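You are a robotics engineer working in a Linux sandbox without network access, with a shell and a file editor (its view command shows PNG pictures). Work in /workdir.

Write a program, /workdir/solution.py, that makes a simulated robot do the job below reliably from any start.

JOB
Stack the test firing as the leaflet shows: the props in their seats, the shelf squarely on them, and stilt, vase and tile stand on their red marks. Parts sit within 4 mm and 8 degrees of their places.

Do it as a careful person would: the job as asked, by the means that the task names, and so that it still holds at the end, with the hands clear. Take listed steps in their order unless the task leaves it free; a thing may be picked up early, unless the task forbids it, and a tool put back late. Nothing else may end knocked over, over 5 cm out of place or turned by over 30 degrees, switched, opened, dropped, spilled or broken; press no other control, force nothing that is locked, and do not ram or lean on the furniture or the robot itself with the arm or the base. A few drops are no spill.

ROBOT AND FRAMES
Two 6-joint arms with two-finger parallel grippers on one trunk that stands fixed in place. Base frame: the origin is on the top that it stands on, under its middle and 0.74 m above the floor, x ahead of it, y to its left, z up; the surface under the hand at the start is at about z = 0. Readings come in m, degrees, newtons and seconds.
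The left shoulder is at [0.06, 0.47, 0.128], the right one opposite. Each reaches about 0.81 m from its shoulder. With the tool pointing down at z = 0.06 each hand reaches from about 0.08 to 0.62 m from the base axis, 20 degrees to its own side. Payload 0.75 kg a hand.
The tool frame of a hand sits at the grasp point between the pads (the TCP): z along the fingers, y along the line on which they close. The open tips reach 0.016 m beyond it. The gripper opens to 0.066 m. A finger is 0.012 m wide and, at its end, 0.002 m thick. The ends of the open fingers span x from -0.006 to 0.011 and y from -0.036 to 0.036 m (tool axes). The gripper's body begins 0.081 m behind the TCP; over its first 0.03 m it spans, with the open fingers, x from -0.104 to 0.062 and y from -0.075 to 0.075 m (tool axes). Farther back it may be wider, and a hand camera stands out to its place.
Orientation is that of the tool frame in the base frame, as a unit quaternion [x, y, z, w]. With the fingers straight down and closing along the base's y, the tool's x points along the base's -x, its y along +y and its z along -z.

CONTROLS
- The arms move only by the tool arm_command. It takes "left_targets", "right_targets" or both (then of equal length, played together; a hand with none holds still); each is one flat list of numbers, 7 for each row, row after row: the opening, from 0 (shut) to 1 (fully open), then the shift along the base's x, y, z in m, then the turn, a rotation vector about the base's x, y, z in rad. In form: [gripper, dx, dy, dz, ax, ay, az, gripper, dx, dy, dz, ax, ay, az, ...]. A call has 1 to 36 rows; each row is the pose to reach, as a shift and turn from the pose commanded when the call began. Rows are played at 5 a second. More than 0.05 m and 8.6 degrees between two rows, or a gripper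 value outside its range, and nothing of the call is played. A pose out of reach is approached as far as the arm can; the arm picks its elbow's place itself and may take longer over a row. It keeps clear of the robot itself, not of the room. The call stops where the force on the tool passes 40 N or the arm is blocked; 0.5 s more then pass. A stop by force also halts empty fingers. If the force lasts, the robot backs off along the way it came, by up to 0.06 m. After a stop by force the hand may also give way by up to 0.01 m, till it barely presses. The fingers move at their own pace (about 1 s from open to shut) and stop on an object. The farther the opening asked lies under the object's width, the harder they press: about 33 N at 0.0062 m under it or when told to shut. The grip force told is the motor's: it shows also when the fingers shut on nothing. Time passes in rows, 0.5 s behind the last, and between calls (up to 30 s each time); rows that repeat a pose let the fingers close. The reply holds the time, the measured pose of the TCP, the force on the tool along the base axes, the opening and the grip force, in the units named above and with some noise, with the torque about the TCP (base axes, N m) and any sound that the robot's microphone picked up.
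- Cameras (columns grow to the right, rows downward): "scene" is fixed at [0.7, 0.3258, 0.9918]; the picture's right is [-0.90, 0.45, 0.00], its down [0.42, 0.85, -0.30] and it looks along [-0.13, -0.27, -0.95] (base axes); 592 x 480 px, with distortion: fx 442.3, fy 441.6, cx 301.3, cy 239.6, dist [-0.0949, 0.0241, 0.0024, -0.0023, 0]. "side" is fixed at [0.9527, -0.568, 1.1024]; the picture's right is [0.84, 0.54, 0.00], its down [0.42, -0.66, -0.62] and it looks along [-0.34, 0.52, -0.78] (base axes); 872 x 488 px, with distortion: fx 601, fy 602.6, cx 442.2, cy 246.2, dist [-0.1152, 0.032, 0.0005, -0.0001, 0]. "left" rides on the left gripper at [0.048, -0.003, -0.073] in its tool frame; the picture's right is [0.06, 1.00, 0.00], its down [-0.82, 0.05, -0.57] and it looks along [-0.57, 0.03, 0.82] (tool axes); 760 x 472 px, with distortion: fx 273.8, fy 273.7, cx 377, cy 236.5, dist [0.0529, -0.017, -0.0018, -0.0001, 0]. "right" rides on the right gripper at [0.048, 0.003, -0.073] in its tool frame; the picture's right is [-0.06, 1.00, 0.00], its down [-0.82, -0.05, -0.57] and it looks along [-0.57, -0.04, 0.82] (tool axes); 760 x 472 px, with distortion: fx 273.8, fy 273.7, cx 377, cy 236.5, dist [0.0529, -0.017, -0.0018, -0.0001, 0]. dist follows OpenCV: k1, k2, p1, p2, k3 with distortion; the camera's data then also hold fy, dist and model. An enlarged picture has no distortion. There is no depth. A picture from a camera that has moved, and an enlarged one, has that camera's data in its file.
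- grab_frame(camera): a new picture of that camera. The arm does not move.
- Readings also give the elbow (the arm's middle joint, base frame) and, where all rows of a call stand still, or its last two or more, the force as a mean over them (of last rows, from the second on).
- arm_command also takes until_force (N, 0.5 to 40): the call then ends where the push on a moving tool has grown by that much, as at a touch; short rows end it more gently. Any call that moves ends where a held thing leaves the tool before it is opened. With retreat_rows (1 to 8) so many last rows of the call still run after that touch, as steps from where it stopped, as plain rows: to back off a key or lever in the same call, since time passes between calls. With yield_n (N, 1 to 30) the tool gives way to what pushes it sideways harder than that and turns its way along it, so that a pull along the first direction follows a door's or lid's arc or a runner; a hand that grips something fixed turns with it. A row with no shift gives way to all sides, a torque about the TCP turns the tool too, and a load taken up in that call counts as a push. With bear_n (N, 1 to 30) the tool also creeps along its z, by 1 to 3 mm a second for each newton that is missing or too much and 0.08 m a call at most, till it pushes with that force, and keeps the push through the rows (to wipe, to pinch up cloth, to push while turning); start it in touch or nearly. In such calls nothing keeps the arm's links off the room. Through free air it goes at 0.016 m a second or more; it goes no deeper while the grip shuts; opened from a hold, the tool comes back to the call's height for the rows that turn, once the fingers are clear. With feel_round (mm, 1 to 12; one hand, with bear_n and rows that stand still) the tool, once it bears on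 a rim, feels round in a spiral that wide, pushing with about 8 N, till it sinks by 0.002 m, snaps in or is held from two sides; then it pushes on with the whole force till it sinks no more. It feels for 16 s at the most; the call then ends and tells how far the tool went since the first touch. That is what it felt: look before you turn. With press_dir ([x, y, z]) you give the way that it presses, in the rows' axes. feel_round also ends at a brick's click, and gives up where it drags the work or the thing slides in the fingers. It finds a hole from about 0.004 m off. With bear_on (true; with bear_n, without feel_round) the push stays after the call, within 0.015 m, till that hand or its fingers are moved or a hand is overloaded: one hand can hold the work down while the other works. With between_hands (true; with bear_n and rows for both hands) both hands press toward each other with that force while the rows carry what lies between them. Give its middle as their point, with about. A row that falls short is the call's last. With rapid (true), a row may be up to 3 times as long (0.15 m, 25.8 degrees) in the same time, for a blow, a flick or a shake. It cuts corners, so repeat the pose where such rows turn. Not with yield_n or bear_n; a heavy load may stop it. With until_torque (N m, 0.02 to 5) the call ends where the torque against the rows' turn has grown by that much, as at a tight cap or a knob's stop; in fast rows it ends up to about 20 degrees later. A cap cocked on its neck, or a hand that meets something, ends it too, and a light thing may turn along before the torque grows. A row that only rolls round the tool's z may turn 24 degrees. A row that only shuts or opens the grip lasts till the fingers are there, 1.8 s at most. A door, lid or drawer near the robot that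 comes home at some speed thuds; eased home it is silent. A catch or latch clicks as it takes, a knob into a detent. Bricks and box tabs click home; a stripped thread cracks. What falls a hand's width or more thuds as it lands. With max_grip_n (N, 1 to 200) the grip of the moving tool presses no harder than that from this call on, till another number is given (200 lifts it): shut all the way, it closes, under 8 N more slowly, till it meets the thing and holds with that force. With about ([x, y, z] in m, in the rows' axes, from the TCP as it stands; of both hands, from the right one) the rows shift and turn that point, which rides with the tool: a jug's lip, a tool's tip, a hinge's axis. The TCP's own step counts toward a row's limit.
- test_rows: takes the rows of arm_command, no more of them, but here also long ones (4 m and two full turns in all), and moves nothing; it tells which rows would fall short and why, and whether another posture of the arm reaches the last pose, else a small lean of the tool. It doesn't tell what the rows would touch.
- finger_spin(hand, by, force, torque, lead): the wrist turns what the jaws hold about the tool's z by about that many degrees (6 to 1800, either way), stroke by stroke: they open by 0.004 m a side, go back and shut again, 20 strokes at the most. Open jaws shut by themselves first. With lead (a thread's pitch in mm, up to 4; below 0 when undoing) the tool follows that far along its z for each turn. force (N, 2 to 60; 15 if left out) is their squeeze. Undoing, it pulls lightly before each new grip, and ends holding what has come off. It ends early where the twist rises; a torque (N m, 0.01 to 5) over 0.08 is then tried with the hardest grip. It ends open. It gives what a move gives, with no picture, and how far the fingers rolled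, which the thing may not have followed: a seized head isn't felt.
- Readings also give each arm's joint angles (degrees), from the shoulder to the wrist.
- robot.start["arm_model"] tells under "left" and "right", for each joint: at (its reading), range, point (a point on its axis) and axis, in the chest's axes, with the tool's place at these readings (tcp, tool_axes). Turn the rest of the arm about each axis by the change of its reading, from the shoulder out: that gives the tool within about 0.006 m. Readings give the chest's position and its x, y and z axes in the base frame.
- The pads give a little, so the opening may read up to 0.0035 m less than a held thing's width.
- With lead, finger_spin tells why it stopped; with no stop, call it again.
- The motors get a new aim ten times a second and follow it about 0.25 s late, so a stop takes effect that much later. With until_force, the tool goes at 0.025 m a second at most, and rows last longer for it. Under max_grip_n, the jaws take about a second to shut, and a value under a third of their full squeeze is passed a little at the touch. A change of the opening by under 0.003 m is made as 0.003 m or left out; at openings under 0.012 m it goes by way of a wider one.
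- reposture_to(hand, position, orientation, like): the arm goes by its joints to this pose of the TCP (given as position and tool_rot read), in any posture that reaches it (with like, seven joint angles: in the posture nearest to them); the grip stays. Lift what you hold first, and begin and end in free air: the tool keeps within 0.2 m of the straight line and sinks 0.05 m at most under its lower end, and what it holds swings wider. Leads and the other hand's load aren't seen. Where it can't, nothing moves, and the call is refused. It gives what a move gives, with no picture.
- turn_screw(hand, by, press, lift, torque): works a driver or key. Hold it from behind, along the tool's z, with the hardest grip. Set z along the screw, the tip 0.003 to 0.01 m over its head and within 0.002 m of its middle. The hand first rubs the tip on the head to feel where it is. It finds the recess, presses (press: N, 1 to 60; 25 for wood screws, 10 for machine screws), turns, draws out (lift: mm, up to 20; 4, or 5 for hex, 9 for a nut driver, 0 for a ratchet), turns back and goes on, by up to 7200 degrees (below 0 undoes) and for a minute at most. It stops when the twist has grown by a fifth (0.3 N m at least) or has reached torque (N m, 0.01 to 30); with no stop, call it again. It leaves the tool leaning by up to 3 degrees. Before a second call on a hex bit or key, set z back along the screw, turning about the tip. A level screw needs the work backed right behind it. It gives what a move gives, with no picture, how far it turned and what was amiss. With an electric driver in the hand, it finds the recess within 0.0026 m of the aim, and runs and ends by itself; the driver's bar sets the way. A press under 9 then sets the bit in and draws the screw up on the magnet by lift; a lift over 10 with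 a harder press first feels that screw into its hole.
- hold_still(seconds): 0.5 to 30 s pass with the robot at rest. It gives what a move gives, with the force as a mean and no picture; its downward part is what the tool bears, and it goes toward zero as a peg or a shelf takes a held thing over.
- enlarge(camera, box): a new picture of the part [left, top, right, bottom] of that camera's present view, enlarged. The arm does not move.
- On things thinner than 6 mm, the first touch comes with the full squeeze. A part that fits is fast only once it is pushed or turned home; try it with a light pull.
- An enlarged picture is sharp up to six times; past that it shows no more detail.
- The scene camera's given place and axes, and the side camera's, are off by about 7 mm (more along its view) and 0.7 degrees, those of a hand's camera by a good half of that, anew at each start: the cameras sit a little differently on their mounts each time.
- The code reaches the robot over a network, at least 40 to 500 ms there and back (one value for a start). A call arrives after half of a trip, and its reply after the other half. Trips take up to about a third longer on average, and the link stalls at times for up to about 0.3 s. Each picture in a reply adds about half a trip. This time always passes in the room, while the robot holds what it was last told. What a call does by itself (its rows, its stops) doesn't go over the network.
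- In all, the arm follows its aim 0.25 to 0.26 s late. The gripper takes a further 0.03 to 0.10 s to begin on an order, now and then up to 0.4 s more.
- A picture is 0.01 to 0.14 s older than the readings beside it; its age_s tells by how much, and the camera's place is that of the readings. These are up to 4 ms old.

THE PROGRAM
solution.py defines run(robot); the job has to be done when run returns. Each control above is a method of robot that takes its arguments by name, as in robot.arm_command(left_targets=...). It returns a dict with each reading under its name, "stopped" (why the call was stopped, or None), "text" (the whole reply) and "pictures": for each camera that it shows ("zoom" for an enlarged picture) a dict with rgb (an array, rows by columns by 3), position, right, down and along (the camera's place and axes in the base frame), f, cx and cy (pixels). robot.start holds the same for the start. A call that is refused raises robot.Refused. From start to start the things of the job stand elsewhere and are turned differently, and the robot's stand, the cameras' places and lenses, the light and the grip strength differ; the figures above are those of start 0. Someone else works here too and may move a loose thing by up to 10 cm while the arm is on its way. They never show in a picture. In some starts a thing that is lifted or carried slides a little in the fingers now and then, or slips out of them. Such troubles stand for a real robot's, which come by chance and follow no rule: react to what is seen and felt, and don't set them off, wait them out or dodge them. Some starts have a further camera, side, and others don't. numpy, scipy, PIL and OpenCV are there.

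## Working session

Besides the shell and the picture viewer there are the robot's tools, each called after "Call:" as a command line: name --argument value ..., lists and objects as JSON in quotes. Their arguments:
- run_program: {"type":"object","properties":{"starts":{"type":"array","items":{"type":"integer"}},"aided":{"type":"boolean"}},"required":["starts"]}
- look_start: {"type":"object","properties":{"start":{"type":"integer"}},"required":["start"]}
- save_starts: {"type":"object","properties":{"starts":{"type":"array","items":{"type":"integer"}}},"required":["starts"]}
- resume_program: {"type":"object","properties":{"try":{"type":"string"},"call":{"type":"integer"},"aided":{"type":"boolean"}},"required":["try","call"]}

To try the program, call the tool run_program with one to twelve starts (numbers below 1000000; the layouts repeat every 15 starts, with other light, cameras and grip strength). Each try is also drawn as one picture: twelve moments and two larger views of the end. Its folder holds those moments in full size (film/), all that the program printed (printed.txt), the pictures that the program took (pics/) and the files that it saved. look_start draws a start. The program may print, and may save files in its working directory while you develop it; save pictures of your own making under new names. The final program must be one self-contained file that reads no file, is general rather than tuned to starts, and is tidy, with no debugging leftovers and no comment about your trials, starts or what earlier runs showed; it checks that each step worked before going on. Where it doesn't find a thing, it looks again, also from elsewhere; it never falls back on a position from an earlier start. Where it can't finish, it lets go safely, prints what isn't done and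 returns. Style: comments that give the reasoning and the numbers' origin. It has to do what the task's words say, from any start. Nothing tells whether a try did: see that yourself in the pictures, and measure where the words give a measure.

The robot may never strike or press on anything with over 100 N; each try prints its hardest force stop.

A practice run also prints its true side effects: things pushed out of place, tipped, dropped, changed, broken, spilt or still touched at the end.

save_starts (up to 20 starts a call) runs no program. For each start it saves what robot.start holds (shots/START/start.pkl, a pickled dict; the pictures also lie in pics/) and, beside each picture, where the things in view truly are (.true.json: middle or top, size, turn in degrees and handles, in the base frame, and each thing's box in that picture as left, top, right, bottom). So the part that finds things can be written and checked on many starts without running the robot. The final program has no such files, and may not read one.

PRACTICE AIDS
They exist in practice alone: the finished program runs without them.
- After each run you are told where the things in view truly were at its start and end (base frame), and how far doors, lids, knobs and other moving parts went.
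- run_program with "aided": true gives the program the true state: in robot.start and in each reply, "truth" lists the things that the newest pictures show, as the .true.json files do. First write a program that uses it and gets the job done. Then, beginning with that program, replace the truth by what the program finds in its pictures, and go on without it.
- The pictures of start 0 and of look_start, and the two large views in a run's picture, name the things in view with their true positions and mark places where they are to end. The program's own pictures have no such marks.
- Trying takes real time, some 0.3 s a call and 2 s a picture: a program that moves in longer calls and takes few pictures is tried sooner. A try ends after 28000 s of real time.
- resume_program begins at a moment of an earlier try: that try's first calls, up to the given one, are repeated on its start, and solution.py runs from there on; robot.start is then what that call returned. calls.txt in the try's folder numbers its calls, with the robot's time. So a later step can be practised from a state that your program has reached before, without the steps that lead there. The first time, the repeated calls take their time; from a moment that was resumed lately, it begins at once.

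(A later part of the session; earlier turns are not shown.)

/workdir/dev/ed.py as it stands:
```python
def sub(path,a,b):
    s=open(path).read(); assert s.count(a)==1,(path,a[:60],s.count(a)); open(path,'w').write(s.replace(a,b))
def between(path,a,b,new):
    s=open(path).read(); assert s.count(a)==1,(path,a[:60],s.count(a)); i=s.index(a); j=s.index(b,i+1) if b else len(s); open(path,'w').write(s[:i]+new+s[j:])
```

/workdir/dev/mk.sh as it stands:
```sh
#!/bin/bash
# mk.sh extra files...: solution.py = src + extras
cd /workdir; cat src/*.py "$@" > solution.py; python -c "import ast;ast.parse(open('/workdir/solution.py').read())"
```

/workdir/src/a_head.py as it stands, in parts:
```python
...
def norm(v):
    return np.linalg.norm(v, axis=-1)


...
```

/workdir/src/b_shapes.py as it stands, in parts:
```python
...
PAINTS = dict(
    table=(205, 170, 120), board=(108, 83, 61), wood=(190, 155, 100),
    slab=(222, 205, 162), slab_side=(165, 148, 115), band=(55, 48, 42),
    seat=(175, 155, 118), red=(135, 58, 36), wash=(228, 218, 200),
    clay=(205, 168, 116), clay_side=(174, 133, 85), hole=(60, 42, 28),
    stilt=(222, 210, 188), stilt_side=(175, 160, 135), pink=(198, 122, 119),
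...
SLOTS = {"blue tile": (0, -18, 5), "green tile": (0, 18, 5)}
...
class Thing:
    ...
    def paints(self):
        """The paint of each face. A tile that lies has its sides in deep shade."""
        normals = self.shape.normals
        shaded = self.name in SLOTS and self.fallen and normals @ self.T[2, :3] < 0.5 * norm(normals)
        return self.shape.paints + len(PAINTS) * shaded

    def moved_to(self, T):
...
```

```bash
cd /workdir; python - <<'E'
import sys; sys.path.insert(0,'dev')
from ed import *
sub('src/b_shapes.py','''        normals = self.shape.normals
        shaded = self.name in SLOTS and self.fallen and normals @ self.T[2, :3] < 0.5 * norm(normals)
        return self.shape.paints + len(PAINTS) * shaded
''','''        sides = self.shape.normals @ self.T[2, :3] < 0.5 * norm(self.shape.normals)
        return self.shape.paints + len(PAINTS) * (self.name in SLOTS and self.fallen and sides)
''')
E
awk 'length>100 {print FILENAME": "FNR}' src/*.py; dev/mk.sh; cat src/c_vision.py
```

```text
# ---------------------------------------------------------------------------
# Seeing: the shapes' edges are drawn into a picture, the real edges are sought
# beside them, and camera and things are moved till the two agree.
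# ---------------------------------------------------------------------------
# Brightness, red against green and yellow against blue. The two hues count
# double, since shade changes them less than it changes brightness.
OPPONENT = np.array([[0.33, 0.34, 0.33], [1.2, -1.2, 0], [0.6, 0.6, -1.2]], np.float32)
PAINT_HUES = COLOURS @ OPPONENT.T
WIDEST_SHIFT = 48
NEAR, FAR = (7, 5, 4, 3, 2, 2), (18, 13, 9, 6, 4, 3, 2, 2)  # a fit's reaches, pixels
# Shares of edge points that found their edge. A thing in plain view has 0.8 or more.
PLAIN_MATCH, SURE_MATCH, GOOD_MATCH = 0.9, 0.8, 0.75
FAIR_MATCH, CLEAR_MATCH, POOR_MATCH = 0.68, 0.6, 0.5
matched = operator.attrgetter("share")
FIXED = doubt(0.01, 0.01, 0.001, 0.001)  # a camera's place that is known
# How far a thing at rest may be from where it was last seen.
STANDING, LYING = doubt(1.5, 0.05, 0.05, 1.5), doubt(1.5, 0.7, 2, 2)


class Picture:
    """A picture with its lens. Camera axes: x right, y down, z along."""

    def __init__(self, data):
        self.rgb = data["rgb"]
        self.size = np.array(self.rgb.shape[1::-1])
        self.f = np.array([data["f"], data.get("fy", data["f"])])
        self.centre = np.array([data["cx"], data["cy"]])
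        self.dist = np.array(data.get("dist", np.zeros(5)), float)
        axes = np.c_[data["right"], data["down"], data["along"]]
        self.told = pose(data["position"], Rotation.from_matrix(axes).as_matrix())
        self.hues = cv2.GaussianBlur(self.rgb.astype(np.float32) @ OPPONENT.T, (0, 0), 0.7)
        self._slopes = {}

    def pixels(self, points):
        depth = np.maximum(points[..., 2], 1e-4)
        x, y = points[..., 0] / depth, points[..., 1] / depth
        k1, k2, p1, p2, _ = self.dist
        r2 = np.minimum(x * x + y * y, 3.0)  # the lens model ends at the corners
        gain = 1 + k1 * r2 + k2 * r2 * r2
        bent = np.stack([x * gain + 2 * p1 * x * y + p2 * (r2 + 2 * x * x),
                         y * gain + p1 * (r2 + 2 * y * y) + 2 * p2 * x * y], -1)
        return bent * self.f + self.centre

    def rays(self, pixels):
        rays = np.c_[(pixels - self.centre) / self.f, np.ones(len(pixels))]
        for _ in range(6):
            rays[:, :2] += (pixels - self.pixels(rays)) / self.f
        return rays

    def holds(self, pixels, margin=0):
        return ((pixels >= margin) & (pixels <= self.size - 1 - margin)).all(-1)

    def slopes(self, shrink):
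        """The hues' slopes across and down a shrunk copy, with a border all round."""
        if shrink not in self._slopes:
            small = cv2.GaussianBlur(self.hues, (0, 0), 0.7 * shrink)[::shrink, ::shrink]
            slopes = np.dstack([cv2.Sobel(small, -1, 1, 0), cv2.Sobel(small, -1, 0, 1)]) / 8
            slopes /= norm(slopes)[..., None] + 6  # so that no one strong edge decides
            self._slopes[shrink] = np.pad(slopes, [(WIDEST_SHIFT,) * 2] * 2 + [(0, 0)])
        return self._slopes[shrink]


# A picture, the pose expected of its camera, that pose's covariance, and balls
# (x, y, z, radius) round the robot, which may hide things.
View = collections.namedtuple("View", "picture camera cov balls", defaults=[np.zeros((0, 4))])


def cast(things, camera, rays):
    """Depth, thing and paint that each ray meets first; -1 stands for the room."""
    depth = np.full(len(rays), np.inf)
    owner, paint = np.full(len(rays), -1), np.full(len(rays), -1)
    units = rays / norm(rays)[:, None]
    for k, thing in enumerate(things):
        shape, T = thing.shape, inv(camera) @ thing.T
        near = np.flatnonzero(norm(np.cross(units, apply(T, shape.middle))) < shape.radius)
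        if not len(near):
            continue
        corners = apply(T, shape.points)[shape.faces]
        front = np.flatnonzero(np.linalg.det(corners) < -1e-13)
        if not len(front):
            continue
        # A ray meets a triangle where it is a positive mix of the corners.
        unmix = np.linalg.inv(corners[front]).transpose(2, 1, 0).astype(np.float32)
        mix = rays[near].astype(np.float32) @ unmix
        with np.errstate(divide="ignore"):
            reach = np.where(mix.min(0) >= 0, 1 / mix.sum(0), np.inf)
        face = (reach - shape.lifts[front].astype(np.float32)).argmin(1)
        reach = reach[np.arange(len(near)), face]
        wins = reach < depth[near]
        depth[near[wins]], owner[near[wins]] = reach[wins], k
        paint[near[wins]] = thing.paints[front[face[wins]]]
    return depth, owner, paint


class Edges:
    """Points along the visible edges of the watched things in one picture."""

    def __init__(self, view, camera, things, watched, spacing=5.0):
        self.picture, self.things = view.picture, things
        rows = [self._sample(things.index(thing), camera, spacing) for thing in watched]
        self.owner, self.local, self.along, self.is_mark = map(np.concatenate, zip(*rows))
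        points, pixels, normals = self.place(camera)
        aside = [self.picture.rays(pixels + side * normals) for side in (-2, 2)]
        found = cast(things, camera, np.vstack([points / points[:, 2:], *aside]))
        depth, owner, paint = (a.reshape(3, -1) for a in found)
        hidden = depth[0] < points[:, 2] - 3 * MM
        # Next to a finger, a thing lies in too deep a shade to be seen.
        covered = (depth < points[:, 2] - 6 * MM) | (paint == PAINT_NAMES.index("black"))
        hidden |= (covered & (owner != self.owner)).any(0)
        balls, units = apply(inv(camera), view.balls[:, :3]), points / norm(points)[:, None]
        hidden |= (norm(np.cross(units[:, None], balls)) < view.balls[:, 3]).any(1)
        before = np.where(self.is_mark, PAINT_NAMES.index("red"), paint[1])
        self.change = PAINT_HUES[paint[2]] - PAINT_HUES[before]
        # Against the room, or between like colours, either side may be the brighter.
        self.unsure = (paint[1:] < 0).any(0) | (norm(self.change) < 45)
        keep = ~hidden & (norm(self.change) > 15)
        for name in ("owner", "local", "along", "is_mark", "change", "unsure"):
            setattr(self, name, getattr(self, name)[keep])

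    def _sample(self, k, camera, spacing):
        shape, T = self.things[k].shape, inv(camera) @ self.things[k].T
        front = ((inv(T)[:3, 3] - shape.points[shape.faces[:, 0]]) * shape.normals).sum(1) > 0
        (a, b), paints = shape.sides.T, self.things[k].paints
        shows = (front[a] != front[b]) | (front[a] & ((a == b) | (paints[a] != paints[b])))
        lines = np.r_[shape.points[shape.edges[shows]], shape.marks]
        # Short pieces keep the spacing even along lines that run toward the lens.
        count = np.ceil(norm(lines[:, 1] - lines[:, 0]) / (4 * MM) + 1e-6).astype(int)
        line = np.repeat(np.arange(len(lines)), count)
        nth = np.arange(len(line)) - np.repeat(np.cumsum(count) - count, count)
        piece = (lines[line, 1] - lines[line, 0]) / count[line, None]
        start = lines[line, 0] + piece * nth[:, None]
        ends = apply(T, np.stack([start, start + piece], 1))
        pixels = self.picture.pixels(ends)
        seen = (ends[..., 2] > 0.02).all(1) & self.picture.holds(pixels, 6).any(1)
        run = np.r_[0, np.cumsum(norm(pixels[:, 1] - pixels[:, 0]) * seen)]
        stops = np.arange(spacing / 2, run[-1], spacing)
        i = np.searchsorted(run, stops, "right") - 1
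        local = start[i] + piece[i] * ((stops - run[i]) / (run[i + 1] - run[i]))[:, None]
        inside = self.picture.holds(self.picture.pixels(apply(T, local)), 6)
        i, local = i[inside], local[inside]
        return np.full(len(i), k), local, piece[i] / norm(piece[i])[:, None], line[i] >= shows.sum()

    def place(self, camera):
        """The points in the camera's axes, their pixels and the edges' normals."""
        T = (inv(camera) @ np.array([thing.T for thing in self.things]))[self.owner]
        points = np.einsum("nij,nj->ni", T[:, :3, :3], self.local) + T[:, :3, 3]
        ahead = points + np.einsum("nij,nj->ni", T[:, :3, :3], self.along) * 1e-4
        pixels = self.picture.pixels(points)
        tangents = self.picture.pixels(ahead) - pixels
        tangents /= norm(tangents)[:, None] + 1e-12
        return points, pixels, tangents[:, ::-1] * (1, -1)

    def search(self, camera, reach):
        """Find the real edge within `reach` pixels of each point."""
        points, pixels, normals = self.place(camera)
        if not len(points):
            self.found, self.weight = pixels, np.zeros(0)
            return
        offsets = np.arange(-reach - 0.5, reach + 0.6, 0.5)
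        tangents = normals[:, ::-1] * (-1, 1)

        def slope(offset):
            line = pixels[:, None] + offset[..., None] * normals[:, None]
            total = 0
            for sign, t in itertools.product((-1, 1), (-1.5, 0, 1.5)):
                at = line + 0.75 * sign * normals[:, None] + t * tangents[:, None]
                total = total + sign * cv2.remap(self.picture.hues, at.astype(np.float32), None,
                                                 cv2.INTER_LINEAR, borderMode=cv2.BORDER_REPLICATE)
            return total / 4.5

        # A red line is two opposite edges, one line's width apart.
        half = np.maximum(0.4 * MARK_WIDTH * self.picture.f[0] / points[:, 2], 1.0) * self.is_mark
        step = slope(offsets + half[:, None])
        if self.is_mark.any():
            step[self.is_mark] = (step - slope(offsets - half[:, None]))[self.is_mark] / 2
        size = norm(step) + 1e-6
        agree = (step * self.change[:, None]).sum(2) / size / norm(self.change)[:, None]
        score = size * np.clip(1.5 * agree, 0.8 * self.unsure[:, None], 1)
        left, mid, right = score[:, :-2], score[:, 1:-1], score[:, 2:]
        peaks = np.where((mid > left) & (mid >= right), mid, 0)
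        best = (np.sqrt(peaks) * np.exp(-0.5 * (offsets[1:-1] / reach) ** 2)).argmax(1)
        left, mid, right, peak = (a[np.arange(len(best)), best] for a in (left, mid, right, peaks))
        fine = np.clip(0.5 * (right - left) / np.maximum(2 * mid - left - right, 1e-6), -1, 1)
        self.found = pixels + (offsets[1:-1][best] + 0.5 * fine)[:, None] * normals
        # Grain gives slopes of about 2 a pixel, a clear edge 10 or more.
        self.weight = np.clip((peak - 2.5) / 7.5, 0, 1)

    def misses(self, camera):
        _, pixels, normals = self.place(camera)
        return ((self.found - pixels) * normals).sum(1)

    def best_shifts(self, camera, reach, shrink, count=1):
        """(score, shift in pixels) where all points together best lie on edges."""
        _, pixels, normals = self.place(camera)
        use = ~self.is_mark & self.picture.holds(pixels, shrink)
        if use.sum() < 8:
            return []
        unit = self.change / norm(self.change)[:, None]
        expected = (normals[:, :, None] * unit[:, None]).reshape(-1, 6).astype(np.float32)
        slopes, r = self.picture.slopes(shrink), min(int(reach / shrink), WIDEST_SHIFT)
        at = np.rint(pixels[use] / shrink).astype(int) + WIDEST_SHIFT
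        score = sum(slopes[v - r:v + r + 1, u - r:u + r + 1] @ e
                    for e, (u, v) in zip(expected[use], at)) / use.sum()
        v, u = np.nonzero(score >= cv2.dilate(score, np.ones((5, 5))))
        return [(score[v[k], u[k]], np.array([u[k] - r, v[k] - r]) * float(shrink))
                for k in np.argsort(-score[v, u])[:count]]


class Fit:
    """Cameras and watched things, moved till their edges match the views.

    The things themselves stay as they are: `seen` has a copy of each at its new
    pose. Things that ride go with the first camera. `first` holds steps to set out
    with, for the cameras and then the things. Standing things stay put till the
    reach is down to `loose_within`, since they might settle on a neighbour's edge.
    """

    def __init__(self, views, things, watched, reaches, first=(), loose_within=np.inf):
        self.views, self.cameras = views, [view.camera for view in views]
        self.seen = {thing: thing.moved_to(thing.T) for thing in things}
        twins, watched = list(self.seen.values()), [self.seen[thing] for thing in watched]
        free = [twin for twin in watched if twin.doubt is not None]
        # A round thing shows no turn about its axis, so it keeps the one it has.
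        stiffness = block_diag(*(np.linalg.inv(view.cov) for view in views), *(
            np.linalg.inv(twin.doubt) + (0 if twin.shape.period else 1e9) * np.outer(axis, axis)
            for twin in free for axis in [np.r_[0, 0, 0, twin.T[:3, 2]]]))
        firm = np.diag(np.repeat([0] * len(views) + [1e14 * (not twin.rides) for twin in free], 6))
        moved = np.zeros(len(stiffness))
        moved[:len(first)] = first
        self._move(moved, free)
        for n, reach in enumerate(reaches):
            if n % 2 == 0:
                self.edges = [Edges(*pair, twins, watched) for pair in zip(views, self.cameras)]
            for edges, camera in zip(self.edges, self.cameras):
                edges.search(camera, reach)
            for _ in range(3):
                rows = [self._slopes(k, twins, free) for k in range(len(views))]
                J, miss, weight = map(np.concatenate, zip(*rows))
                # Far misses are other edges. Neighbouring points err together, so
                # each counts as 1.5 pixels of noise.
                weight = weight / (1 + (miss / (0.35 * reach)) ** 2) ** 2 / 1.5 ** 2
                H = stiffness + firm * (reach > loose_within) + J.T @ (J * weight[:, None])
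                step = np.linalg.solve(H, J.T @ (miss * weight) - stiffness @ moved)
                moved += step
                self._move(step, free)
        self.camera_cov = np.linalg.inv(H)[:6, :6]
        self.good = [(np.abs(edges.misses(camera)) < 1.3) & (edges.weight > 0.1)
                     for edges, camera in zip(self.edges, self.cameras)]
        self.share, self.share_of_all = (good.sum() / max(len(good), 1)
                                         for good in (self.good[0], np.concatenate(self.good)))
        for thing, twin in self.seen.items():
            twin.points, twin.share = self.match(thing)

    @property
    def camera(self):
        return self.cameras[0]

    @property
    def view(self):
        """The first view, from where its camera was found to be."""
        return View(self.views[0].picture, self.camera, FIXED)

    def match(self, thing, view=0):
        """A thing's edge points in a view, and the share of them that found an edge."""
        good = self.good[view][self.edges[view].owner == list(self.seen).index(thing)]
        return len(good), good.sum() / max(len(good), 1)

    def seek(self, thing, steps, spread, margin=0.15, reaches=FAR):
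        """Fit a thing anew from some steps away; keep a match that is better by a margin."""
        twin = self.seen[thing]
        others = [other for other in self.seen.values() if other is not twin]
        views = [view._replace(camera=camera, cov=FIXED)
                 for view, camera in zip(self.views, self.cameras)]

        def fitted(step, doubt, reaches):
            guess = Thing(thing.name, twin.T, doubt, thing.shape)
            fit = Fit(views, others + [guess], [guess], reaches, np.r_[[0] * 6 * len(views), step])
            good = np.concatenate(fit.good)
            return good.sum() / (len(good) + 10), fit.seen[guess]

        options = [(fitted([], None, NEAR[-1:])[0] + margin, twin)]
        options += [fitted(step, spread, reaches) for step in steps]
        self.seen[thing] = max(options, key=lambda option: option[0])[1]

    def _move(self, step, free):
        steps, before = step.reshape(-1, 6), self.camera
        self.cameras = [nudged(*pair) for pair in zip(self.cameras, steps)]
        for twin, part in zip(free, steps[len(self.cameras):]):
            twin.T = nudged(twin.T, part)
        for twin in self.seen.values():
            if twin.rides:
                twin.T = self.camera @ inv(before) @ twin.T

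    def _slopes(self, view, twins, free):
        """How a view's misses change with the steps; the misses; and their weights."""
        edges, camera = self.edges[view], self.cameras[view]
        points, pixels, normals = edges.place(camera)
        pull = np.c_[normals, -(normals * points[:, :2]).sum(1) / points[:, 2]]
        pull = (pull * edges.picture.f[0] / points[:, 2:]) @ camera[:3, :3].T
        world = apply(camera, points)

        def about(T, part):
            return np.c_[pull, np.cross(world - T[:3, 3], pull)] * part[:, None]

        rides = np.array([float(twin.rides) for twin in twins])[edges.owner]
        columns = [about(T, rides * (k == 0) - (k == view)) for k, T in enumerate(self.cameras)]
        columns += [about(twin.T, edges.owner == twins.index(twin)) for twin in free]
        return np.hstack(columns), ((edges.found - pixels) * normals).sum(1), edges.weight


def other_way_round(view, things, thing):
    """The thing turned over in its place, if clearly more of its edges show that way.

    A block has the same outline both ways, so the share of matched edges cannot tell.
    """
    over = pose(thing.shape.middle, rot_y(np.pi)) @ pose(-thing.shape.middle)
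    this, other = (Fit([view], things + [guess], [guess], NEAR).seen[guess]
                   for T in (thing.T, thing.T @ over) for guess in [Thing(thing.name, T, LYING)])
    gain = other.points * (other.share - 0.5) - this.points * (this.share - 0.5)
    return other if other.in_sight and gain > 0.03 * this.points else None


def tint(rgb):
    """Red and blue against green, as logarithms: shade leaves these much as they are."""
    logs = np.log(np.asarray(rgb, float) + 10)
    return logs[..., ::2] - logs[..., 1:2]


def has_its_colour(view, things, thing):
    """Whether a thing shows the tints of its paints, given the cast of the whole picture.

    Tints were measured to vary by up to 0.1 for pale paints and 0.26 for strong ones.
    """
    picture, things = view.picture, things + [thing]
    corners = picture.pixels(apply(inv(view.camera) @ thing.T, thing.shape.points))
    grid = np.array(list(itertools.product(np.arange(0.025, 1, 0.05), repeat=2)))
    pixels = np.r_[corners.min(0) + grid * np.ptp(corners, axis=0), grid * picture.size]
    pixels = np.rint(pixels[picture.holds(pixels)]).astype(int)
    _, owner, paint = cast(things, view.camera, picture.rays(pixels))
    paints = COLOURS[paint]
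    errors = tint(picture.rgb[pixels[:, 1], pixels[:, 0]]) - tint(paints)
    allowed = 0.2 + 0.25 * norm(tint(paints) - tint(PAINTS["slab"]))
    lit = (owner >= 0) & (paints.max(1) > 100)
    own, rest = lit & (owner == len(things) - 1), lit & (owner < len(things) - 1)
    if not (own.any() and rest.any()):
        return False
    return np.mean((norm(errors - np.median(errors[rest], 0)) < allowed)[own]) > 0.5


def swung(picture, camera, shift):
    """The camera, turned so that what it sees moves by so many pixels."""
    return camera @ pose(R=turn([shift[1] / picture.f[1], -shift[0] / picture.f[0], 0]))


def slid(picture, camera, thing, shift):
    """The thing's pose, moved level so that it shows so many pixels aside."""
    pixel = picture.pixels(apply(inv(camera), thing.middle)) + shift
    ray = camera[:3, :3] @ picture.rays(pixel[None])[0]
    way = camera[:3, 3] - thing.middle
    return shifted(thing.T, way - ray * way[2] / ray[2])
```

```bash
cd /workdir; export OMP_NUM_THREADS=1; (python dev/t60.py $(head -8 /tmp/cases.txt) > /tmp/r60a.txt 2>&1 &) ; (python dev/t60.py $(tail -9 /tmp/cases.txt) > /tmp/r60b.txt 2>&1 &); cat src/g_scene.py
```

```text
# ---------------------------------------------------------------------------
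# The bench: where everything stands, found in the scene camera's pictures.
# ---------------------------------------------------------------------------
# Tall things come first, since they may hide a bit of the low ones.
PARTS = ["vase", "prop", "prop", "prop", "shelf", "bowl",
         "green tile", "blue tile", "stand", "stilt"]
SCENE_DOUBT = doubt(7, 10, 0.7, 0.7)  # of the camera's given place, as the task tells
FOUND, ROUGHLY_FOUND = doubt(8, 0.05, 0.05, 12), doubt(30, 0.05, 0.05, 8)
FOUND_LYING, ASKEW = doubt(8, 1, 6, 12), doubt(4, 4, 10, 10)
# Enlarged views are this wide: one for finding parts, one for setting them.
WIDE_VIEW, CLOSE_VIEW = 0.42, 0.25


def at(bearer, place):
    return bearer.T @ pose(np.array(place) * MM)


def shows(view, point):
    point = apply(inv(view.camera), point)
    return point[2] > 0 and view.picture.holds(view.picture.pixels(point), 4)


def cells(top, size):
    """Poses on a top, in a grid of about that size."""
    lines = [np.linspace(low, high, 2 * int(np.ceil((high - low) / size)) + 1)[1::2]
             for low, high in zip(top.shape.low[:2], top.shape.high[:2])]
    return [top.T @ pose((x, y, TOPS[top.name] * MM)) for x, y in itertools.product(*lines)]


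def candidates(name, poses, ground, view_of, size, blur):
    """Where a shape's outline shows within a cell's size of the poses, the likeliest first."""
    found = []
    for T in poses:
        guess = Thing(name, T)
        view = view_of(guess.middle)
        if view:
            scale = view.picture.f[0] / norm(guess.middle - view.camera[:3, 3])
            shrink = int(np.clip(blur * scale, 1, 4))
            edges = Edges(view, view.camera, [ground, guess], [guess], 3 * shrink)
            found += [(score, slid(view.picture, view.camera, guess, shift)) for score, shift
                      in edges.best_shifts(view.camera, 0.72 * size * scale, shrink, 2)]
    distinct = []
    for _, T in sorted(found, key=lambda pair: -pair[0])[:80]:
        if all(norm(T[:3, 3] - other[:3, 3]) > 6 * MM for other in distinct):
            distinct.append(T)
    return distinct


class Bench:
    def __init__(self, robot):
        self.robot, self.things = robot, [Thing("table", pose())]
        self.camera, self.whole, self.zooms = None, None, []
        self.doubtful = set()  # the names of parts that have slipped, or have misled a hand

    def named(self, *names):
        return [thing for thing in self.things if thing.name in names]

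    def besides(self, thing):
        return [other for other in self.things if other is not thing]

    @property
    def watched(self):
        """The things whose shapes and places are known well enough to steer by."""
        return self.named("board", "slab", *PARTS)

    @property
    def missing(self):
        present = collections.Counter(thing.name for thing in self.things)
        return list((collections.Counter(PARTS) - present).elements())

    def covered(self, thing):
        """Whether a standing part has another one right over it."""
        above = thing.middle + np.outer(np.arange(5, 80, 5) * MM, UP)
        others = [other for other in self.besides(thing) if not other.rides]
        return thing.name in PARTS and not thing.rides and clearance(above, 0, others, 0) < 0

    def sites(self, name, *bearers):
        """Where a part may sit on or in something, rather than stand on a top."""
        places = {"prop": [("slab", seat) for seat in SEATS],
                  "bowl": [("stilt", BOWL_REST)],
                  "shelf": [("board", SHELF_STORE), ("slab", SHELF_REST)]}.get(name, [])
        if name in SLOTS:
            places = [("board", slot) for slot in RACK_SLOTS]
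            places += [("stand", slot) for slot in SLOTS.values()]
        return [at(thing, place) for bearer, place in places for thing in self.named(bearer)
                if bearer in bearers or not bearers]

    def depth_at(self, T, part):
        """How deep a part at a pose is sunk into what bears it."""
        line = T[:3, 3] + np.outer(np.arange(0.5, 20) * MM, UP)
        return MM * sum(clearance(point[None], 0, self.besides(part)) < 0 for point in line)

    def spots_for(self, part, *tops):
        """Where a part can be put down for a while; tiles and shelf have their own places."""
        spots = []
        if part.name in ("shelf", *SLOTS):
            others = [other for other in self.named("leaflet", *PARTS) if other is not part]
            shifts = SHELF_PLAY if part.name == "shelf" else [(0, 0, 0)]
            spots = [T for site in self.sites(part.name, "board") for shift in shifts
                     for T in [site @ pose(np.array(shift) * MM)]
                     if clearance(apply(T, part.shape.skin), 0, others) > 3 * MM]
            if not part.fallen:
                return spots
        reach = norm(part.shape.points[:, :2]).max()
        return spots + free_spots(reach, self.named(*tops), self.besides(part))

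    # -- Views --------------------------------------------------------------
    def whole_view(self, point):
        view = View(self.whole, self.camera, FIXED)
        return view if shows(view, point) else None

    def box_round(self, point, width):
        point, size = apply(inv(self.camera), point), self.whole.size
        box = np.minimum(size / size[0] * width * self.whole.f[0] / point[2], size).astype(int)
        corner = np.clip(self.whole.pixels(point) - box / 2, 0, size - box).astype(int)
        return np.r_[corner, corner + box]

    def enlarged(self, box, cov):
        reply = self.robot.enlarge(camera="scene", box=box.tolist())
        return View(Picture(reply["pictures"]["zoom"]), self.camera, cov)

    def wide_view(self, point):
        """An enlarged view with the point well inside; one of this survey, if it will do."""
        if not self.whole_view(point):
            return None
        box = self.box_round(point, WIDE_VIEW)
        for other, view in self.zooms:
            if (np.abs(other - box)[:2] < 0.3 * (box[2:] - box[:2])).all():
                return view
        self.zooms.append((box, self.enlarged(box, FIXED)))
        return self.zooms[-1][1]

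    def close_view(self, point):
        return self.enlarged(self.box_round(point, CLOSE_VIEW), doubt(0.5, 0.01, 0.001, 0.001))

    # -- Finding ------------------------------------------------------------
    def survey(self):
        """Check each thing at its place, and search for those that are not there."""
        self.whole = Picture(self.robot.grab_frame(camera="scene")["pictures"]["scene"])
        self.zooms = []
        if not self.named("slab"):
            self.find_kiln()
        self.find_leaflet()
        # A part that fell may now hide another, so it is sought before the rest are checked.
        for name in self.missing:
            self.search(name, self.wide_view)
        for part in self.confirm():
            if not part.upright:
                self.doubtful.add(part.name)
            if not self.admit(self.best_of(part.name, [part.T], self.wide_view), CLEAR_MATCH):
                self.search(part.name, self.wide_view)

    def confirm(self):
        """Fit the parts that show at their places; take the others off the list."""
        parts = [part for part in self.named(*PARTS) if not (part.rides or self.covered(part))]
        stack = at(self.named("slab")[0], (0, 0, 70))[:3, 3]
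        stacked = [part for part in parts if norm(part.p - stack) < 0.1]
        close = stacked and self.close_view(stack)
        views = {part: close if part in stacked else self.wide_view(part.middle) for part in parts}
        fits = {id(view): Fit([view], self.things, self.things[1:3] + parts, NEAR)
                for view in {id(view): view for view in views.values() if view}.values()}
        lost = []
        for part, view in views.items():
            twin = view and fits[id(view)].seen[part]
            if twin and twin.in_sight:
                part.T = twin.T
            elif not twin or twin.points >= 20:
                lost.append(part)
        self.things = [thing for thing in self.things if thing not in lost]
        return lost

    def find_kiln(self):
        """Find the slab by its outline, and the board under it. Their known sizes
        then tell the camera's true height and slant."""
        self.camera, table = self.whole.told, self.things[0]
        view = View(self.whole, self.camera, FIXED)
        dark = Thing("board", pose(), shape=Shape().block(999, 999, 0, 12, "board", "board").done())
        poses = [spun(shifted(T, SLAB_PLACE[2] * MM * UP), yaw * DEG)
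                 for T in cells(table, 0.25) for yaw in range(0, 180, 10)]
        found, fits = candidates("slab", poses, dark, self.whole_view, 0.25, 8 * MM), []
        for T, yaw in itertools.product(found[:3], (0, np.pi)):
            slab = Thing("slab", spun(T, yaw), FOUND)
            slab = Fit([view], [dark, slab], [slab], FAR[2:]).seen[slab]
            board = Thing("board", at(slab, -SLAB_PLACE), FOUND)
            fits.append(Fit([view._replace(cov=SCENE_DOUBT)], [table, board, slab],
                            [board, slab], FAR[2:]))
        fit = max(fits, key=matched, default=None)
        if not fit or fit.share < CLEAR_MATCH:
            raise Trouble("the board with the slab is not in sight")
        self.camera, (_, board, slab) = fit.camera, fit.seen.values()
        views = [self.wide_view(at(board, (0, y, 12))[:3, 3]) for y in (0, -220, 220)]
        fit = Fit([view for view in views if view], [table, board, slab], [board, slab], NEAR)
        self.things += [Thing(thing.name, fit.seen[thing].T) for thing in (board, slab)]

    def find_leaflet(self):
        """The leaflet is only in the arms' way. It faces the board, within 60 degrees."""
        def best_of(poses):
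            return self.best_of("leaflet", poses, self.whole_view, ROUGHLY_FOUND)

        table, board = self.things[:2]
        before = self.named("leaflet")
        self.things = [thing for thing in self.things if thing not in before]
        leaflet = best_of([thing.T for thing in before])
        if leaflet.share < SURE_MATCH:
            poses = [spun(T, yaw * DEG) @ pose(R=LEAFLET_SLANT) for T in cells(table, 0.12)
                     if board.distances(T[None, :3, 3]) > 0 for yaw in range(-60, 61, 6)]
            found = candidates("leaflet", poses, table, self.whole_view, 0.12, 10 * MM)
            leaflet = best_of(found[:5] + [thing.T for thing in before])
        self.things += [Thing("leaflet", leaflet.T)] if leaflet.share >= CLEAR_MATCH else before

    def unease(self, part):
        """What is taken off a part's match where it is sunk into a thing, floats or would tip."""
        if any(norm(part.p - T[:3, 3]) < 6 * MM for T in self.sites(part.name)):
            return 0
        skin = apply(part.T, part.shape.skin)
        gaps = np.min([thing.distances(skin) for thing in self.things], 0)
        off = max(abs(gaps.min()) - 1 * MM, 0)
        feet = (skin[gaps < 4 * MM] - part.middle)[:, :2]
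        borne = (feet @ circle(1, n=8).T > -3 * MM).any(0).all()
        return off / (15 * MM) + 0.2 * (not (part.upright or borne))

    def best_of(self, name, poses, view_of, spread=None, second=None):
        """The thing, fitted from the one of the poses that ends in the best match.
        A second view, if there is one, has to bear it out."""
        def vacant(thing):
            return clearance(thing.middle[None], 0, self.named(*PARTS)) > 0

        best = Thing(name, pose())
        if name == "shelf":  # only its marks tell its ends apart
            poses = [T @ pose(R=rot_z(yaw)) for T in poses for yaw in (0, np.pi)]
        for guess in (Thing(name, T, spread) for T in poses):
            if spread is None:
                guess.doubt = FOUND if guess.upright else FOUND_LYING
            view = vacant(guess) and view_of(guess.middle)
            if view and best.share < PLAIN_MATCH:
                twin = Fit([view], self.things + [guess], [guess], FAR[1:]).seen[guess]
                if name in PARTS and twin.fallen and twin.in_sight:
                    twin = other_way_round(view, self.things, twin) or twin
                if second and twin.in_sight:
                    twin.doubt = twin.doubt if guess.upright else ASKEW
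                    fit = Fit([view, second], self.things + [twin], [twin], FAR[1:])
                    twin = fit.seen[twin]
                    twin.share = fit.share_of_all
                if name in PARTS and twin.share > best.share:
                    twin.share -= self.unease(twin)
                    twin.share *= vacant(twin) and has_its_colour(view, self.things, twin)
                if twin.in_sight and twin.share > best.share:
                    best = twin
        return best

    def admit(self, part, least):
        if part.share >= least:
            self.things.append(Thing(part.name, part.T, STANDING if part.upright else LYING))
        return part.share >= least

    def guesses(self, name, view_of):
        """Batches of poses for a part: its sites; then on each top square, askew or fallen."""
        def rests_on(top, T):
            foot = np.r_[Thing(name, T).middle[:2], at(top, (0, 0, TOPS[top.name]))[2, 3]]
            return (top.distances([foot - MM * UP]) < 0
                    and clearance((foot + MM * UP)[None], 0, self.named(*TOPS)) > 0)

        turns = [pose(R=rot_z(yaw * DEG)) for yaw in range(0, 360, 15)]
        yield self.sites(name)
        if name in SLOTS:
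            yield [T @ jam for T in self.sites(name) for jam in JAMS]
        if name == "shelf":  # nothing keeps it in the middle of its rests or props
            poses = [T @ stance for T in self.sites(name) for stance in turns[:12]]
            yield candidates(name, poses, self.named("board")[0], view_of, 0.1, 3 * MM)[:4]
        stances = [turns[:1], turns[1:round(SHAPES[name].period / (15 * DEG))],
                   [T @ way for T in turns for way in lying(name)]]
        for tops in (self.named("board", "slab", "shelf"), self.named("table")):
            for batch, top in itertools.product(stances, tops):
                poses = [T @ stance for T in cells(top, 0.1) for stance in batch]
                found = candidates(name, poses, top, view_of, 0.1, 1.5 * MM)
                yield [T for T in found if rests_on(top, T)][:8]

    def search(self, name, view_of, second=None):
        best = Thing(name, pose())
        for poses in self.guesses(name, view_of):
            best = max(best, self.best_of(name, poses, view_of, second=second), key=matched)
            if best.share >= SURE_MATCH:
                break
        if name in self.doubtful and view_of == self.wide_view and best.share < PLAIN_MATCH:
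            askew = self.best_of(name, self.tumbled(name), view_of, second=second)
            best = askew if askew.share > max(best.share, GOOD_MATCH) else best
        self.admit(best, FAIR_MATCH)

    def tumbled(self, name):
        """Poses at any slant, for a part that leans on something or lies across it."""
        shape, board, tops = SHAPES[name], self.named("board")[0], self.named(*TOPS)
        slants = [rot_z(yaw * DEG) @ rot_y(lean * DEG) @ rot_z(spin * DEG)
                  for yaw in range(0, 360, 15) for lean in range(0, 136, 15)
                  for spin in ((0, 90) if shape.period else (0,))]
        poses = [T @ pose(25 * MM * UP, R) @ pose(-shape.middle)
                 for T in cells(board, 0.1) for R in slants]
        for T in candidates(name, poses, board, self.wide_view, 0.1, 1.5 * MM)[:30]:
            # A picture tells only the line of sight; the part is where that lets it touch a top.
            way = apply(T, shape.middle) - self.camera[:3, 3]
            line = [shifted(T, way / norm(way) * far * MM) for far in range(-50, 50)]
            yield next((T for T in line if clearance(apply(T, shape.skin), 0, tops) < 0), T)
```

```bash
cd /workdir; cat src/h_job.py
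```

```text
# ---------------------------------------------------------------------------
# Carrying a part from one place to another.
# ---------------------------------------------------------------------------
LET_GO = doubt(2, 1.5, 2.5, 2.5)  # how far a part may move as the fingers open
LEVEL = np.array([1, 1, 0, 1, 1, 1])  # leaves the height out of a step
SHALLOW = 6 * MM  # a recess less deep than this is within the doubt of a seen height
RIM_ASIDE = 7 * MM  # well beyond the 2 mm from which a prop's bevel leads it in
# If a part misses its recess though it looks well aimed, the aim itself is a little off.
WAYS_ASIDE = np.array([(0, 1), (0, -1), (1, 0), (-1, 0)])
ASIDES = np.r_[np.zeros((3, 2)), 1.2 * WAYS_ASIDE, 2.2 * WAYS_ASIDE] * MM


def rested(thing, goal):
    """The thing's pose at the goal's height and lean, turned as near to it as looks the same."""
    period = thing.shape.period
    off = wrap(yaw_of(thing.T @ inv(goal)), period) if period else 0
    return pose((*thing.p[:2], goal[2, 3]), rot_z(off) @ goal[:3, :3])


class Carry:
    """One part's trip in one hand. Goals are functions, as they move with what is seen.

    A wary carry is given up as soon as any other part is missed at its place.
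    """

    def __init__(self, trip, wary):
        self.trip, self.wary = trip, wary
        self.hand, self.thing, self.grip = trip.hand, trip.thing, trip.grip
        self.bench, self.start = self.hand.bench, trip.thing.T

    def run(self, goal, proper=None):
        """Carry the part to its goal, or failing that, back to where it was."""
        def as_held(place):
            return place and (lambda: place() @ self.trip.put @ inv(self.trip.take))

        try:
            self.take()
            self.put(as_held(goal), as_held(proper))
        except Trouble:
            self.hand.failures[self.grip.key] += 1
            self.give_back()
            raise

    @property
    def gripping(self):
        # The pads give, and a round part that has slid is held short of its widest.
        return 0.75 * self.grip.width - 1.5 * MM < self.hand.width < self.grip.width + 3 * MM

    def check_grip(self):
        if not self.gripping:
            raise Trouble(f"the {self.thing.name} is not between the fingers")

    def check_others(self):
        for other in self.bench.named(*PARTS):
            if self.wary and other.gone and not (other.rides or self.bench.covered(other)):
                raise Trouble(f"the {other.name} is not where it was")

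    # -- Taking -------------------------------------------------------------
    def take(self):
        hand, thing, grip = self.hand, self.thing, self.grip

        def target(back):
            return backed(thing.T @ self.trip.take @ grip.T, back)

        def look():
            view = hand.look(thing).view
            if thing.fallen:
                others = self.bench.besides(thing) + hand.fingers(hand.tool)
                thing.T = (other_way_round(view, others, thing) or thing).T
            if not thing.upright and size_of(step_between(self.start, thing.T)) > 7 * MM:
                raise Trouble(f"the {thing.name} lies otherwise than it seemed")
            if not thing.in_sight:
                if not self.wary:
                    self.bench.doubtful.add(thing.name)
                raise Trouble(f"the {thing.name} is not where it was")
            self.check_others()

        hand.set_fingers(grip.opening)
        near = hand.joints_for(target(STAND_OFF))
        if hand.safe_lift(near) > 15 * MM:
            hand.travel(hand.raised(near, hand.safe_lift(near)))
            hand.look()
            self.check_others()
        hand.travel(hand.joints_for(target(STAND_OFF)))
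        look()
        if strain(hand, [target(0), shifted(target(0), HOVER * UP)]) == np.inf:
            raise Trouble(f"the {thing.name} is farther off than the {hand.name} arm reckoned")
        hand.close_in(target(STAND_OFF), 3 * MM)
        way_back = hand.tool
        try:
            hand.close_in(target(12 * MM), 2 * MM)
            look()
            hand.close_in(target(0), 1.2 * MM)
            hand.set_fingers(0)
            self.check_grip()
            # The fingers have centred it. It still rests on its top, which fixes its pose best.
            across = hand.tool[:3, 1] * (1, 1, 0)
            thing.T = shifted(thing.T, across * (across @ (hand.tool - target(0))[:3, 3]))
            look()
        except Trouble:
            hand.set_fingers(grip.opening)
            hand.slide(way_back)
            raise
        self.start = thing.T
        hand.hold(thing)
        hand.slide(shifted(hand.tool, HOVER * UP))
        self.check_grip()

    # -- Putting ------------------------------------------------------------
    def over(self, goal, height):
        """The tool's pose that holds the part at a height over a goal."""
        return shifted(goal(), height * UP) @ inv(self.hand.grasp)

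    def miss(self, goal):
        """Look, and tell how far the held part is from a goal."""
        self.check_grip()
        self.hand.look(from_above=True)
        self.check_others()
        return step_between(goal(), self.thing.T)

    def lower(self, goal, aim, enough, aside=(0, 0)):
        """Go down toward a height. Press on while the part is too high and still yields."""
        hand, heights = self.hand, []
        hand.slide(shifted(self.over(goal, aim), (*aside, 0)), 4 * MM, free=False)
        for count in range(3):
            heights.append((hand.tool @ hand.grasp)[2, 3] - goal()[2, 3])
            if heights[-1] < enough or count == 2 and heights[-2] - heights[-1] < 0.5 * MM:
                return
            hand.press(2.5 * MM)

    def line_up(self, goal, depth):
        """Hover well aimed. Each try ends with a way down, so the joints' friction is alike."""
        for _ in range(6):
            self.hand.slide(self.over(goal, depth + 7 * MM))
            if size_of(self.miss(goal) * LEVEL) < 1.5 * MM:
                return
            self.hand.slide(self.over(goal, depth + 15 * MM))
        raise Trouble(f"the {self.thing.name} cannot be lined up with its place")

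    def touch_down(self, goal, depth):
        """Lower the part again and again, till it is seen to be at its place or in its recess.

        A prop that is let go on the rim of its seat falls over, and its height is
        seen too roughly to tell. So it first touches the rim on purpose, and counts
        as seated only when both it and the hand have come clearly lower than there.
        """
        hand, lead, shallow = self.hand, np.zeros(2), 0 < depth < SHALLOW
        aim = -2.5 * MM if depth < SHALLOW else depth - 4 * MM

        def touch(enough, aside):
            self.lower(goal, aim, enough, aside)
            return self.miss(goal), np.array([hand.tool[2, 3], self.thing.p[2]])

        for count, aside in enumerate(ASIDES * (depth > 0)):
            if shallow and count % 4 == 0:
                _, on_rim = touch(np.inf, RIM_ASIDE * hand.tool[:2, 1])
                hand.slide(self.over(goal, depth + 15 * MM))
            self.line_up(goal, depth)
            miss, heights = touch(max(aim, 0) + 1 * MM, aside + lead)
            if shallow:
                done = miss[2] < 0.6 * depth < (on_rim - heights).min()
            elif depth:
                done = miss[2] < depth - 3 * MM
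            else:
                done = miss[2] < 3 * MM and size_of(miss * LEVEL) < (1.3 + 0.3 * count) * MM
            if done:
                return
            lead -= np.clip(0.5 * (miss[:2] - aside), -1 * MM, 1 * MM)
            hand.slide(self.over(goal, depth + 15 * MM))
        raise Trouble(f"the {self.thing.name} does not go to its place")

    def put(self, goal, proper=None):
        """Set the part at a goal. A bearer that gives way is led back to the `proper` one."""
        hand, depth = self.hand, self.bench.depth_at(goal(), self.thing)
        hand.travel(hand.joints_for(self.over(goal, max(HOVER, depth + 15 * MM))))
        self.miss(goal)
        self.touch_down(goal, depth)
        for _ in range(4 * int(depth >= SHALLOW)):
            # A tile hangs just over its slot's floor, so that it cannot press the stand fast.
            self.lower(proper or goal, 2 * MM, 4.5 * MM)
            self.miss(goal)
            if not proper or norm(step_between(goal(), proper())[:2]) < 1.4 * MM:
                break
        self.let_go(goal())

    def let_go(self, goal):
        hand, thing = self.hand, self.thing
        hand.set_fingers(self.grip.opening)
        hand.hold(None)
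        thing.T, thing.doubt = rested(thing, goal), LET_GO
        try:
            hand.slide(backed(hand.tool, STAND_OFF))
            hand.look(thing)
        finally:
            thing.T = rested(thing, goal)
            thing.doubt = STANDING if thing.upright else LYING

    def give_back(self):
        """Free the hand: put the part back, or at least down. One that fell is sought anew."""
        hand, self.wary = self.hand, False
        for _ in range(2):
            with contextlib.suppress(Trouble):
                if hand.held and self.gripping:
                    hand.slide(shifted(hand.tool, HOVER * UP))
                    self.put(lambda: self.start)
        if hand.held:
            with contextlib.suppress(Trouble):
                if hand.width > 2 * MM:
                    hand.sink_till_touch()
            hand.hold(None)
            self.bench.things.remove(self.thing)
            self.bench.doubtful.add(self.thing.name)
            hand.set_fingers(self.grip.opening)
            hand.slide(backed(hand.tool, STAND_OFF))


# ---------------------------------------------------------------------------
# The job.
# ---------------------------------------------------------------------------
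Step = collections.namedtuple("Step", "name bearer place")
# The seat that lies across the bowl from the props is filled first, while the
# other two still leave room for the hand; the same goes for the farther slot.
STEPS = [Step("stilt", "slab", STILT_MARK),
         Step("bowl", "stilt", BOWL_REST),
         *[Step("prop", "slab", SEATS[k]) for k in (2, 0, 1)],
         Step("shelf", "slab", SHELF_REST),
         Step("vase", "shelf", VASE_MARK),
         Step("stand", "shelf", STAND_MARK),
         *[Step(name, "stand", SLOTS[name]) for name in ("green tile", "blue tile")]]
# The task allows 4 mm and 8 degrees; the pictures may err by a quarter of that.
ALLOWED, AIMED_AT = (4 * MM, 8 * DEG), (2.8 * MM, 6 * DEG)
RELAY_COST = 1.0  # of putting a part down on its way, on top of the two trips
EASY_REACH = 0.55  # from the shoulder, at which a hand can lean all ways
MOST_TRIES = 10  # at any one step
# Points on the board to look at (mm; y toward the hand's own side).
FIRST_SIGHTS = [(-10, 40), (10, 170), (40, 100)]
MORE_SIGHTS = [(-70, 250), (70, 250), (70, 60), (-70, 60)]


class Job:
    def __init__(self, robot):
        self.bench = Bench(robot)
        self.hands = [Hand(robot, name, self.bench) for name in ("left", "right")]
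        self.unprepared, self.tries = list(self.hands), collections.Counter()

    def run(self):
        """Look at everything, do the first step that is not done, and so on."""
        step = None
        while self.tries[step] < MOST_TRIES:
            try:
                step = None
                self.take_stock()
                step = next(iter(self.steps_left()), None)
                if not step:
                    return
                self.do(step)
            except Trouble as trouble:
                print(f"Looking again, since {trouble}.")
            self.tries[step] += 1
        with contextlib.suppress(Trouble):
            self.take_stock()
        for step in self.steps_left():
            print(f"Not done: the {step.name} on the {step.bearer}.")

    # -- What is done -------------------------------------------------------
    def goal(self, step):
        return at(self.bench.named(step.bearer)[0], step.place)

    def at_goal(self, step, tolerance=ALLOWED):
        """The part that sits at a step's goal, if there is one."""
        for part in self.bench.named(step.name) if self.bench.named(step.bearer) else []:
            goal = self.goal(step)
            askew = abs(step_between(goal, rested(part, goal))[5])
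            if part.upright and norm(part.p - goal[:3, 3]) < tolerance[0] and askew < tolerance[1]:
                return part
        return None

    def steps_left(self):
        """A step is held to the stricter limit at first, and till the next one is done."""
        return [step for step, later in itertools.zip_longest(STEPS, STEPS[1:])
                for settled in [self.tries[step] >= 4 or later and self.at_goal(later)]
                if not self.at_goal(step, ALLOWED if settled else AIMED_AT)]

    # -- Looking ------------------------------------------------------------
    def take_stock(self):
        for hand in self.hands:
            if norm(hand.q - hand.home) > 0.1:
                hand.travel(hand.home)
        self.bench.survey()
        while self.unprepared:
            hand = self.unprepared[0]
            hand.settle_aim()
            hand.find_mount()
            self.look_round(hand, FIRST_SIGHTS)
            self.unprepared.remove(hand)
        placed = [self.at_goal(step) for step in STEPS]
        for part in self.bench.named(*self.bench.doubtful):
            if part not in placed:
                self.inspect(part)
        self.bench.doubtful &= set(self.bench.missing)

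    def inspect(self, part):
        """A part may fit one picture in more than one way, so a hand takes a second."""
        bench = self.bench
        for hand in sorted(self.hands, key=lambda hand: norm(part.p - hand.shoulder)):
            q = lookout(hand, part.middle, bench.things)
            if q is not None:
                hand.travel(q)
                second = hand.look().view._replace(cov=doubt(0.7, 0.7, 0.05, 0.05))
                hand.travel(hand.home)
                bench.things.remove(part)
                return bench.search(part.name, bench.wide_view, second)

    def look_round(self, hand, sights):
        """From well above, a hand learns its errors and looks for missing parts."""
        bench = self.bench
        for x, y in sights:
            point = at(bench.named("board")[0], (x, -hand.side * y, TOPS["board"]))[:3, 3]
            q = lookout(hand, point, bench.things)
            if q is None:
                continue
            hand.travel(q)
            if hand.mount_share < CLEAR_MATCH:
                hand.find_mount()
            view = hand.look().view
            for name in bench.missing:
                bench.search(name, lambda point: view if shows(view, point) else None)
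        hand.travel(hand.home)

    def parts_for(self, step):
        """The parts that a step can use, sought with the hands' cameras too if need be."""
        placed = [self.at_goal(other) for other in STEPS if other != step]
        for hand in [None, *self.hands]:
            if hand:
                self.look_round(hand, MORE_SIGHTS)
            parts = [part for part in self.bench.named(step.name) if part not in placed]
            if parts:
                return parts
        raise Trouble(f"the {step.name} is nowhere in sight")

    # -- Doing --------------------------------------------------------------
    def do(self, step):
        """Make one trip toward a step: clear the way, bring the part nearer, or put it in place."""
        bench, goal = self.bench, self.goal(step)
        cost, part, trip, spot = self.best_plan(step, goal)
        below = [self.at_goal(earlier) for earlier in STEPS[:STEPS.index(step)]]
        loose = [other for other in bench.named(*PARTS) if other not in below]
        first = first_to_move(part, [part.T, goal], loose)
        if first is part and cost > HARD_TRIP:
            first = self.crowding(part, goal, loose)
        if first is not part:
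            cost, trip, spot = self.put_by(first, self.spots_aside(first, [part.T, goal]))
        if first.fallen and cost > HARD_TRIP:
            cost, trip, spot = min((cost, trip, spot), self.pick_up(first), key=cheapest)
        if cost == np.inf:
            raise Trouble(f"neither hand can move the {first.name} as needed")

        def proper():
            stand = at(bench.named("shelf")[0], STAND_MARK)
            return pose(apply(stand, np.array(step.place) * MM), self.goal(step)[:3, :3])

        carry = Carry(trip, wary=not self.tries[step])
        if spot is not None:
            carry.run(lambda: spot)
        else:
            carry.run(lambda: self.goal(step), proper if step.name in SLOTS else None)

    def best_plan(self, step, goal):
        """(cost, part, trip, spot) of the easiest way to a goal; with no spot, it is one trip."""
        bench, hands, parts = self.bench, self.hands, self.parts_for(step)
        trip = min((best_trip(hands, part, part.T, goal, bench.besides(part)) for part in parts),
                   key=cheapest)
        cost, part, spot = trip.cost, trip.thing, None
        # A prop's seat leaves the least room for error, so there a hard trip is avoided sooner.
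        hard = RELAY_COST if step.name == "prop" else HARD_TRIP
        for near in sorted(parts, key=lambda part: (part.fallen, norm(part.p - goal[:3, 3]))):
            if cost > hard:
                spots, hard = bench.spots_for(near, "board", "slab"), HARD_TRIP
                relay = best_relay(hands, near, spots, goal, bench.besides(near))
                if not part or relay[0] + RELAY_COST < cost:
                    (cost, trip, spot), part = relay, near
        return cost, part, trip, spot

    def put_by(self, part, spots):
        return best_relay(self.hands, part, spots, None, self.bench.besides(part))

    def pick_up(self, part):
        """(cost, trip, spot) to stand a fallen part up. Failing that, it is laid where this
        is easiest: well within an arm's reach, best with its top toward that arm's side."""
        plan = self.put_by(part, self.bench.spots_for(part, "board", "slab"))
        spots = free_spots(part.shape.radius, self.bench.named("board"), self.bench.besides(part))
        for way, yaw in itertools.product(lying(part.name), (90, 0, 180, -90)):
            if plan[0] == np.inf:
                plan = self.put_by(part, [spun(T, -hand.side * yaw * DEG) @ way
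                                          for T in spots for hand in self.hands
                                          if norm(T[:2, 3] - hand.shoulder[:2]) < EASY_REACH])
        return plan

    def crowding(self, part, goal, loose):
        """The loose neighbour that leaves the hand too little room; if none does, the part."""
        def cost(T, *without):
            others = [other for other in self.bench.besides(part) if other not in without]
            return best_trip(self.hands, part, T, T, others).cost

        for T in (part.T, goal):
            now, skin = cost(T), apply(T, part.shape.skin)
            gaps = {other: clearance(skin, 0, [other], 80 * MM) for other in loose}
            for other in sorted(gaps, key=gaps.get) if now > EASY_TRIP else []:
                if (other is not part and gaps[other] < 80 * MM
                        and self.spots_aside(other, [part.T, goal])
                        and cost(T, other) + 2 * RELAY_COST < now):
                    return other
        return part

    def spots_aside(self, part, poses):
        """The spots that take a part farthest from some poses; a hand's width is enough."""
        def away(T):
            return min(part.shape.radius + 0.08, *(norm((T - other)[:2, 3]) for other in poses))

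        spots = self.bench.spots_for(part, "board")
        least = max([away(part.T) + 5 * MM] + [away(T) - 10 * MM for T in spots])
        return [T for T in spots if away(T) >= least]


def first_to_move(part, poses, loose):
    """The part itself, or the topmost loose one that keeps it from leaving or taking the poses."""
    room = np.vstack([apply(shifted(T, lift * UP), part.shape.skin)
                      for T in poses for lift in (3 * MM, HOVER)])
    for other in sorted(loose, key=lambda other: -other.middle[2]):
        if other is not part and clearance(room, 0, [other]) < 0:
            higher = [thing for thing in loose if thing.middle[2] > other.middle[2]]
            return first_to_move(other, [other.T], higher)
    return part


def run(robot):
    Job(robot).run()
```

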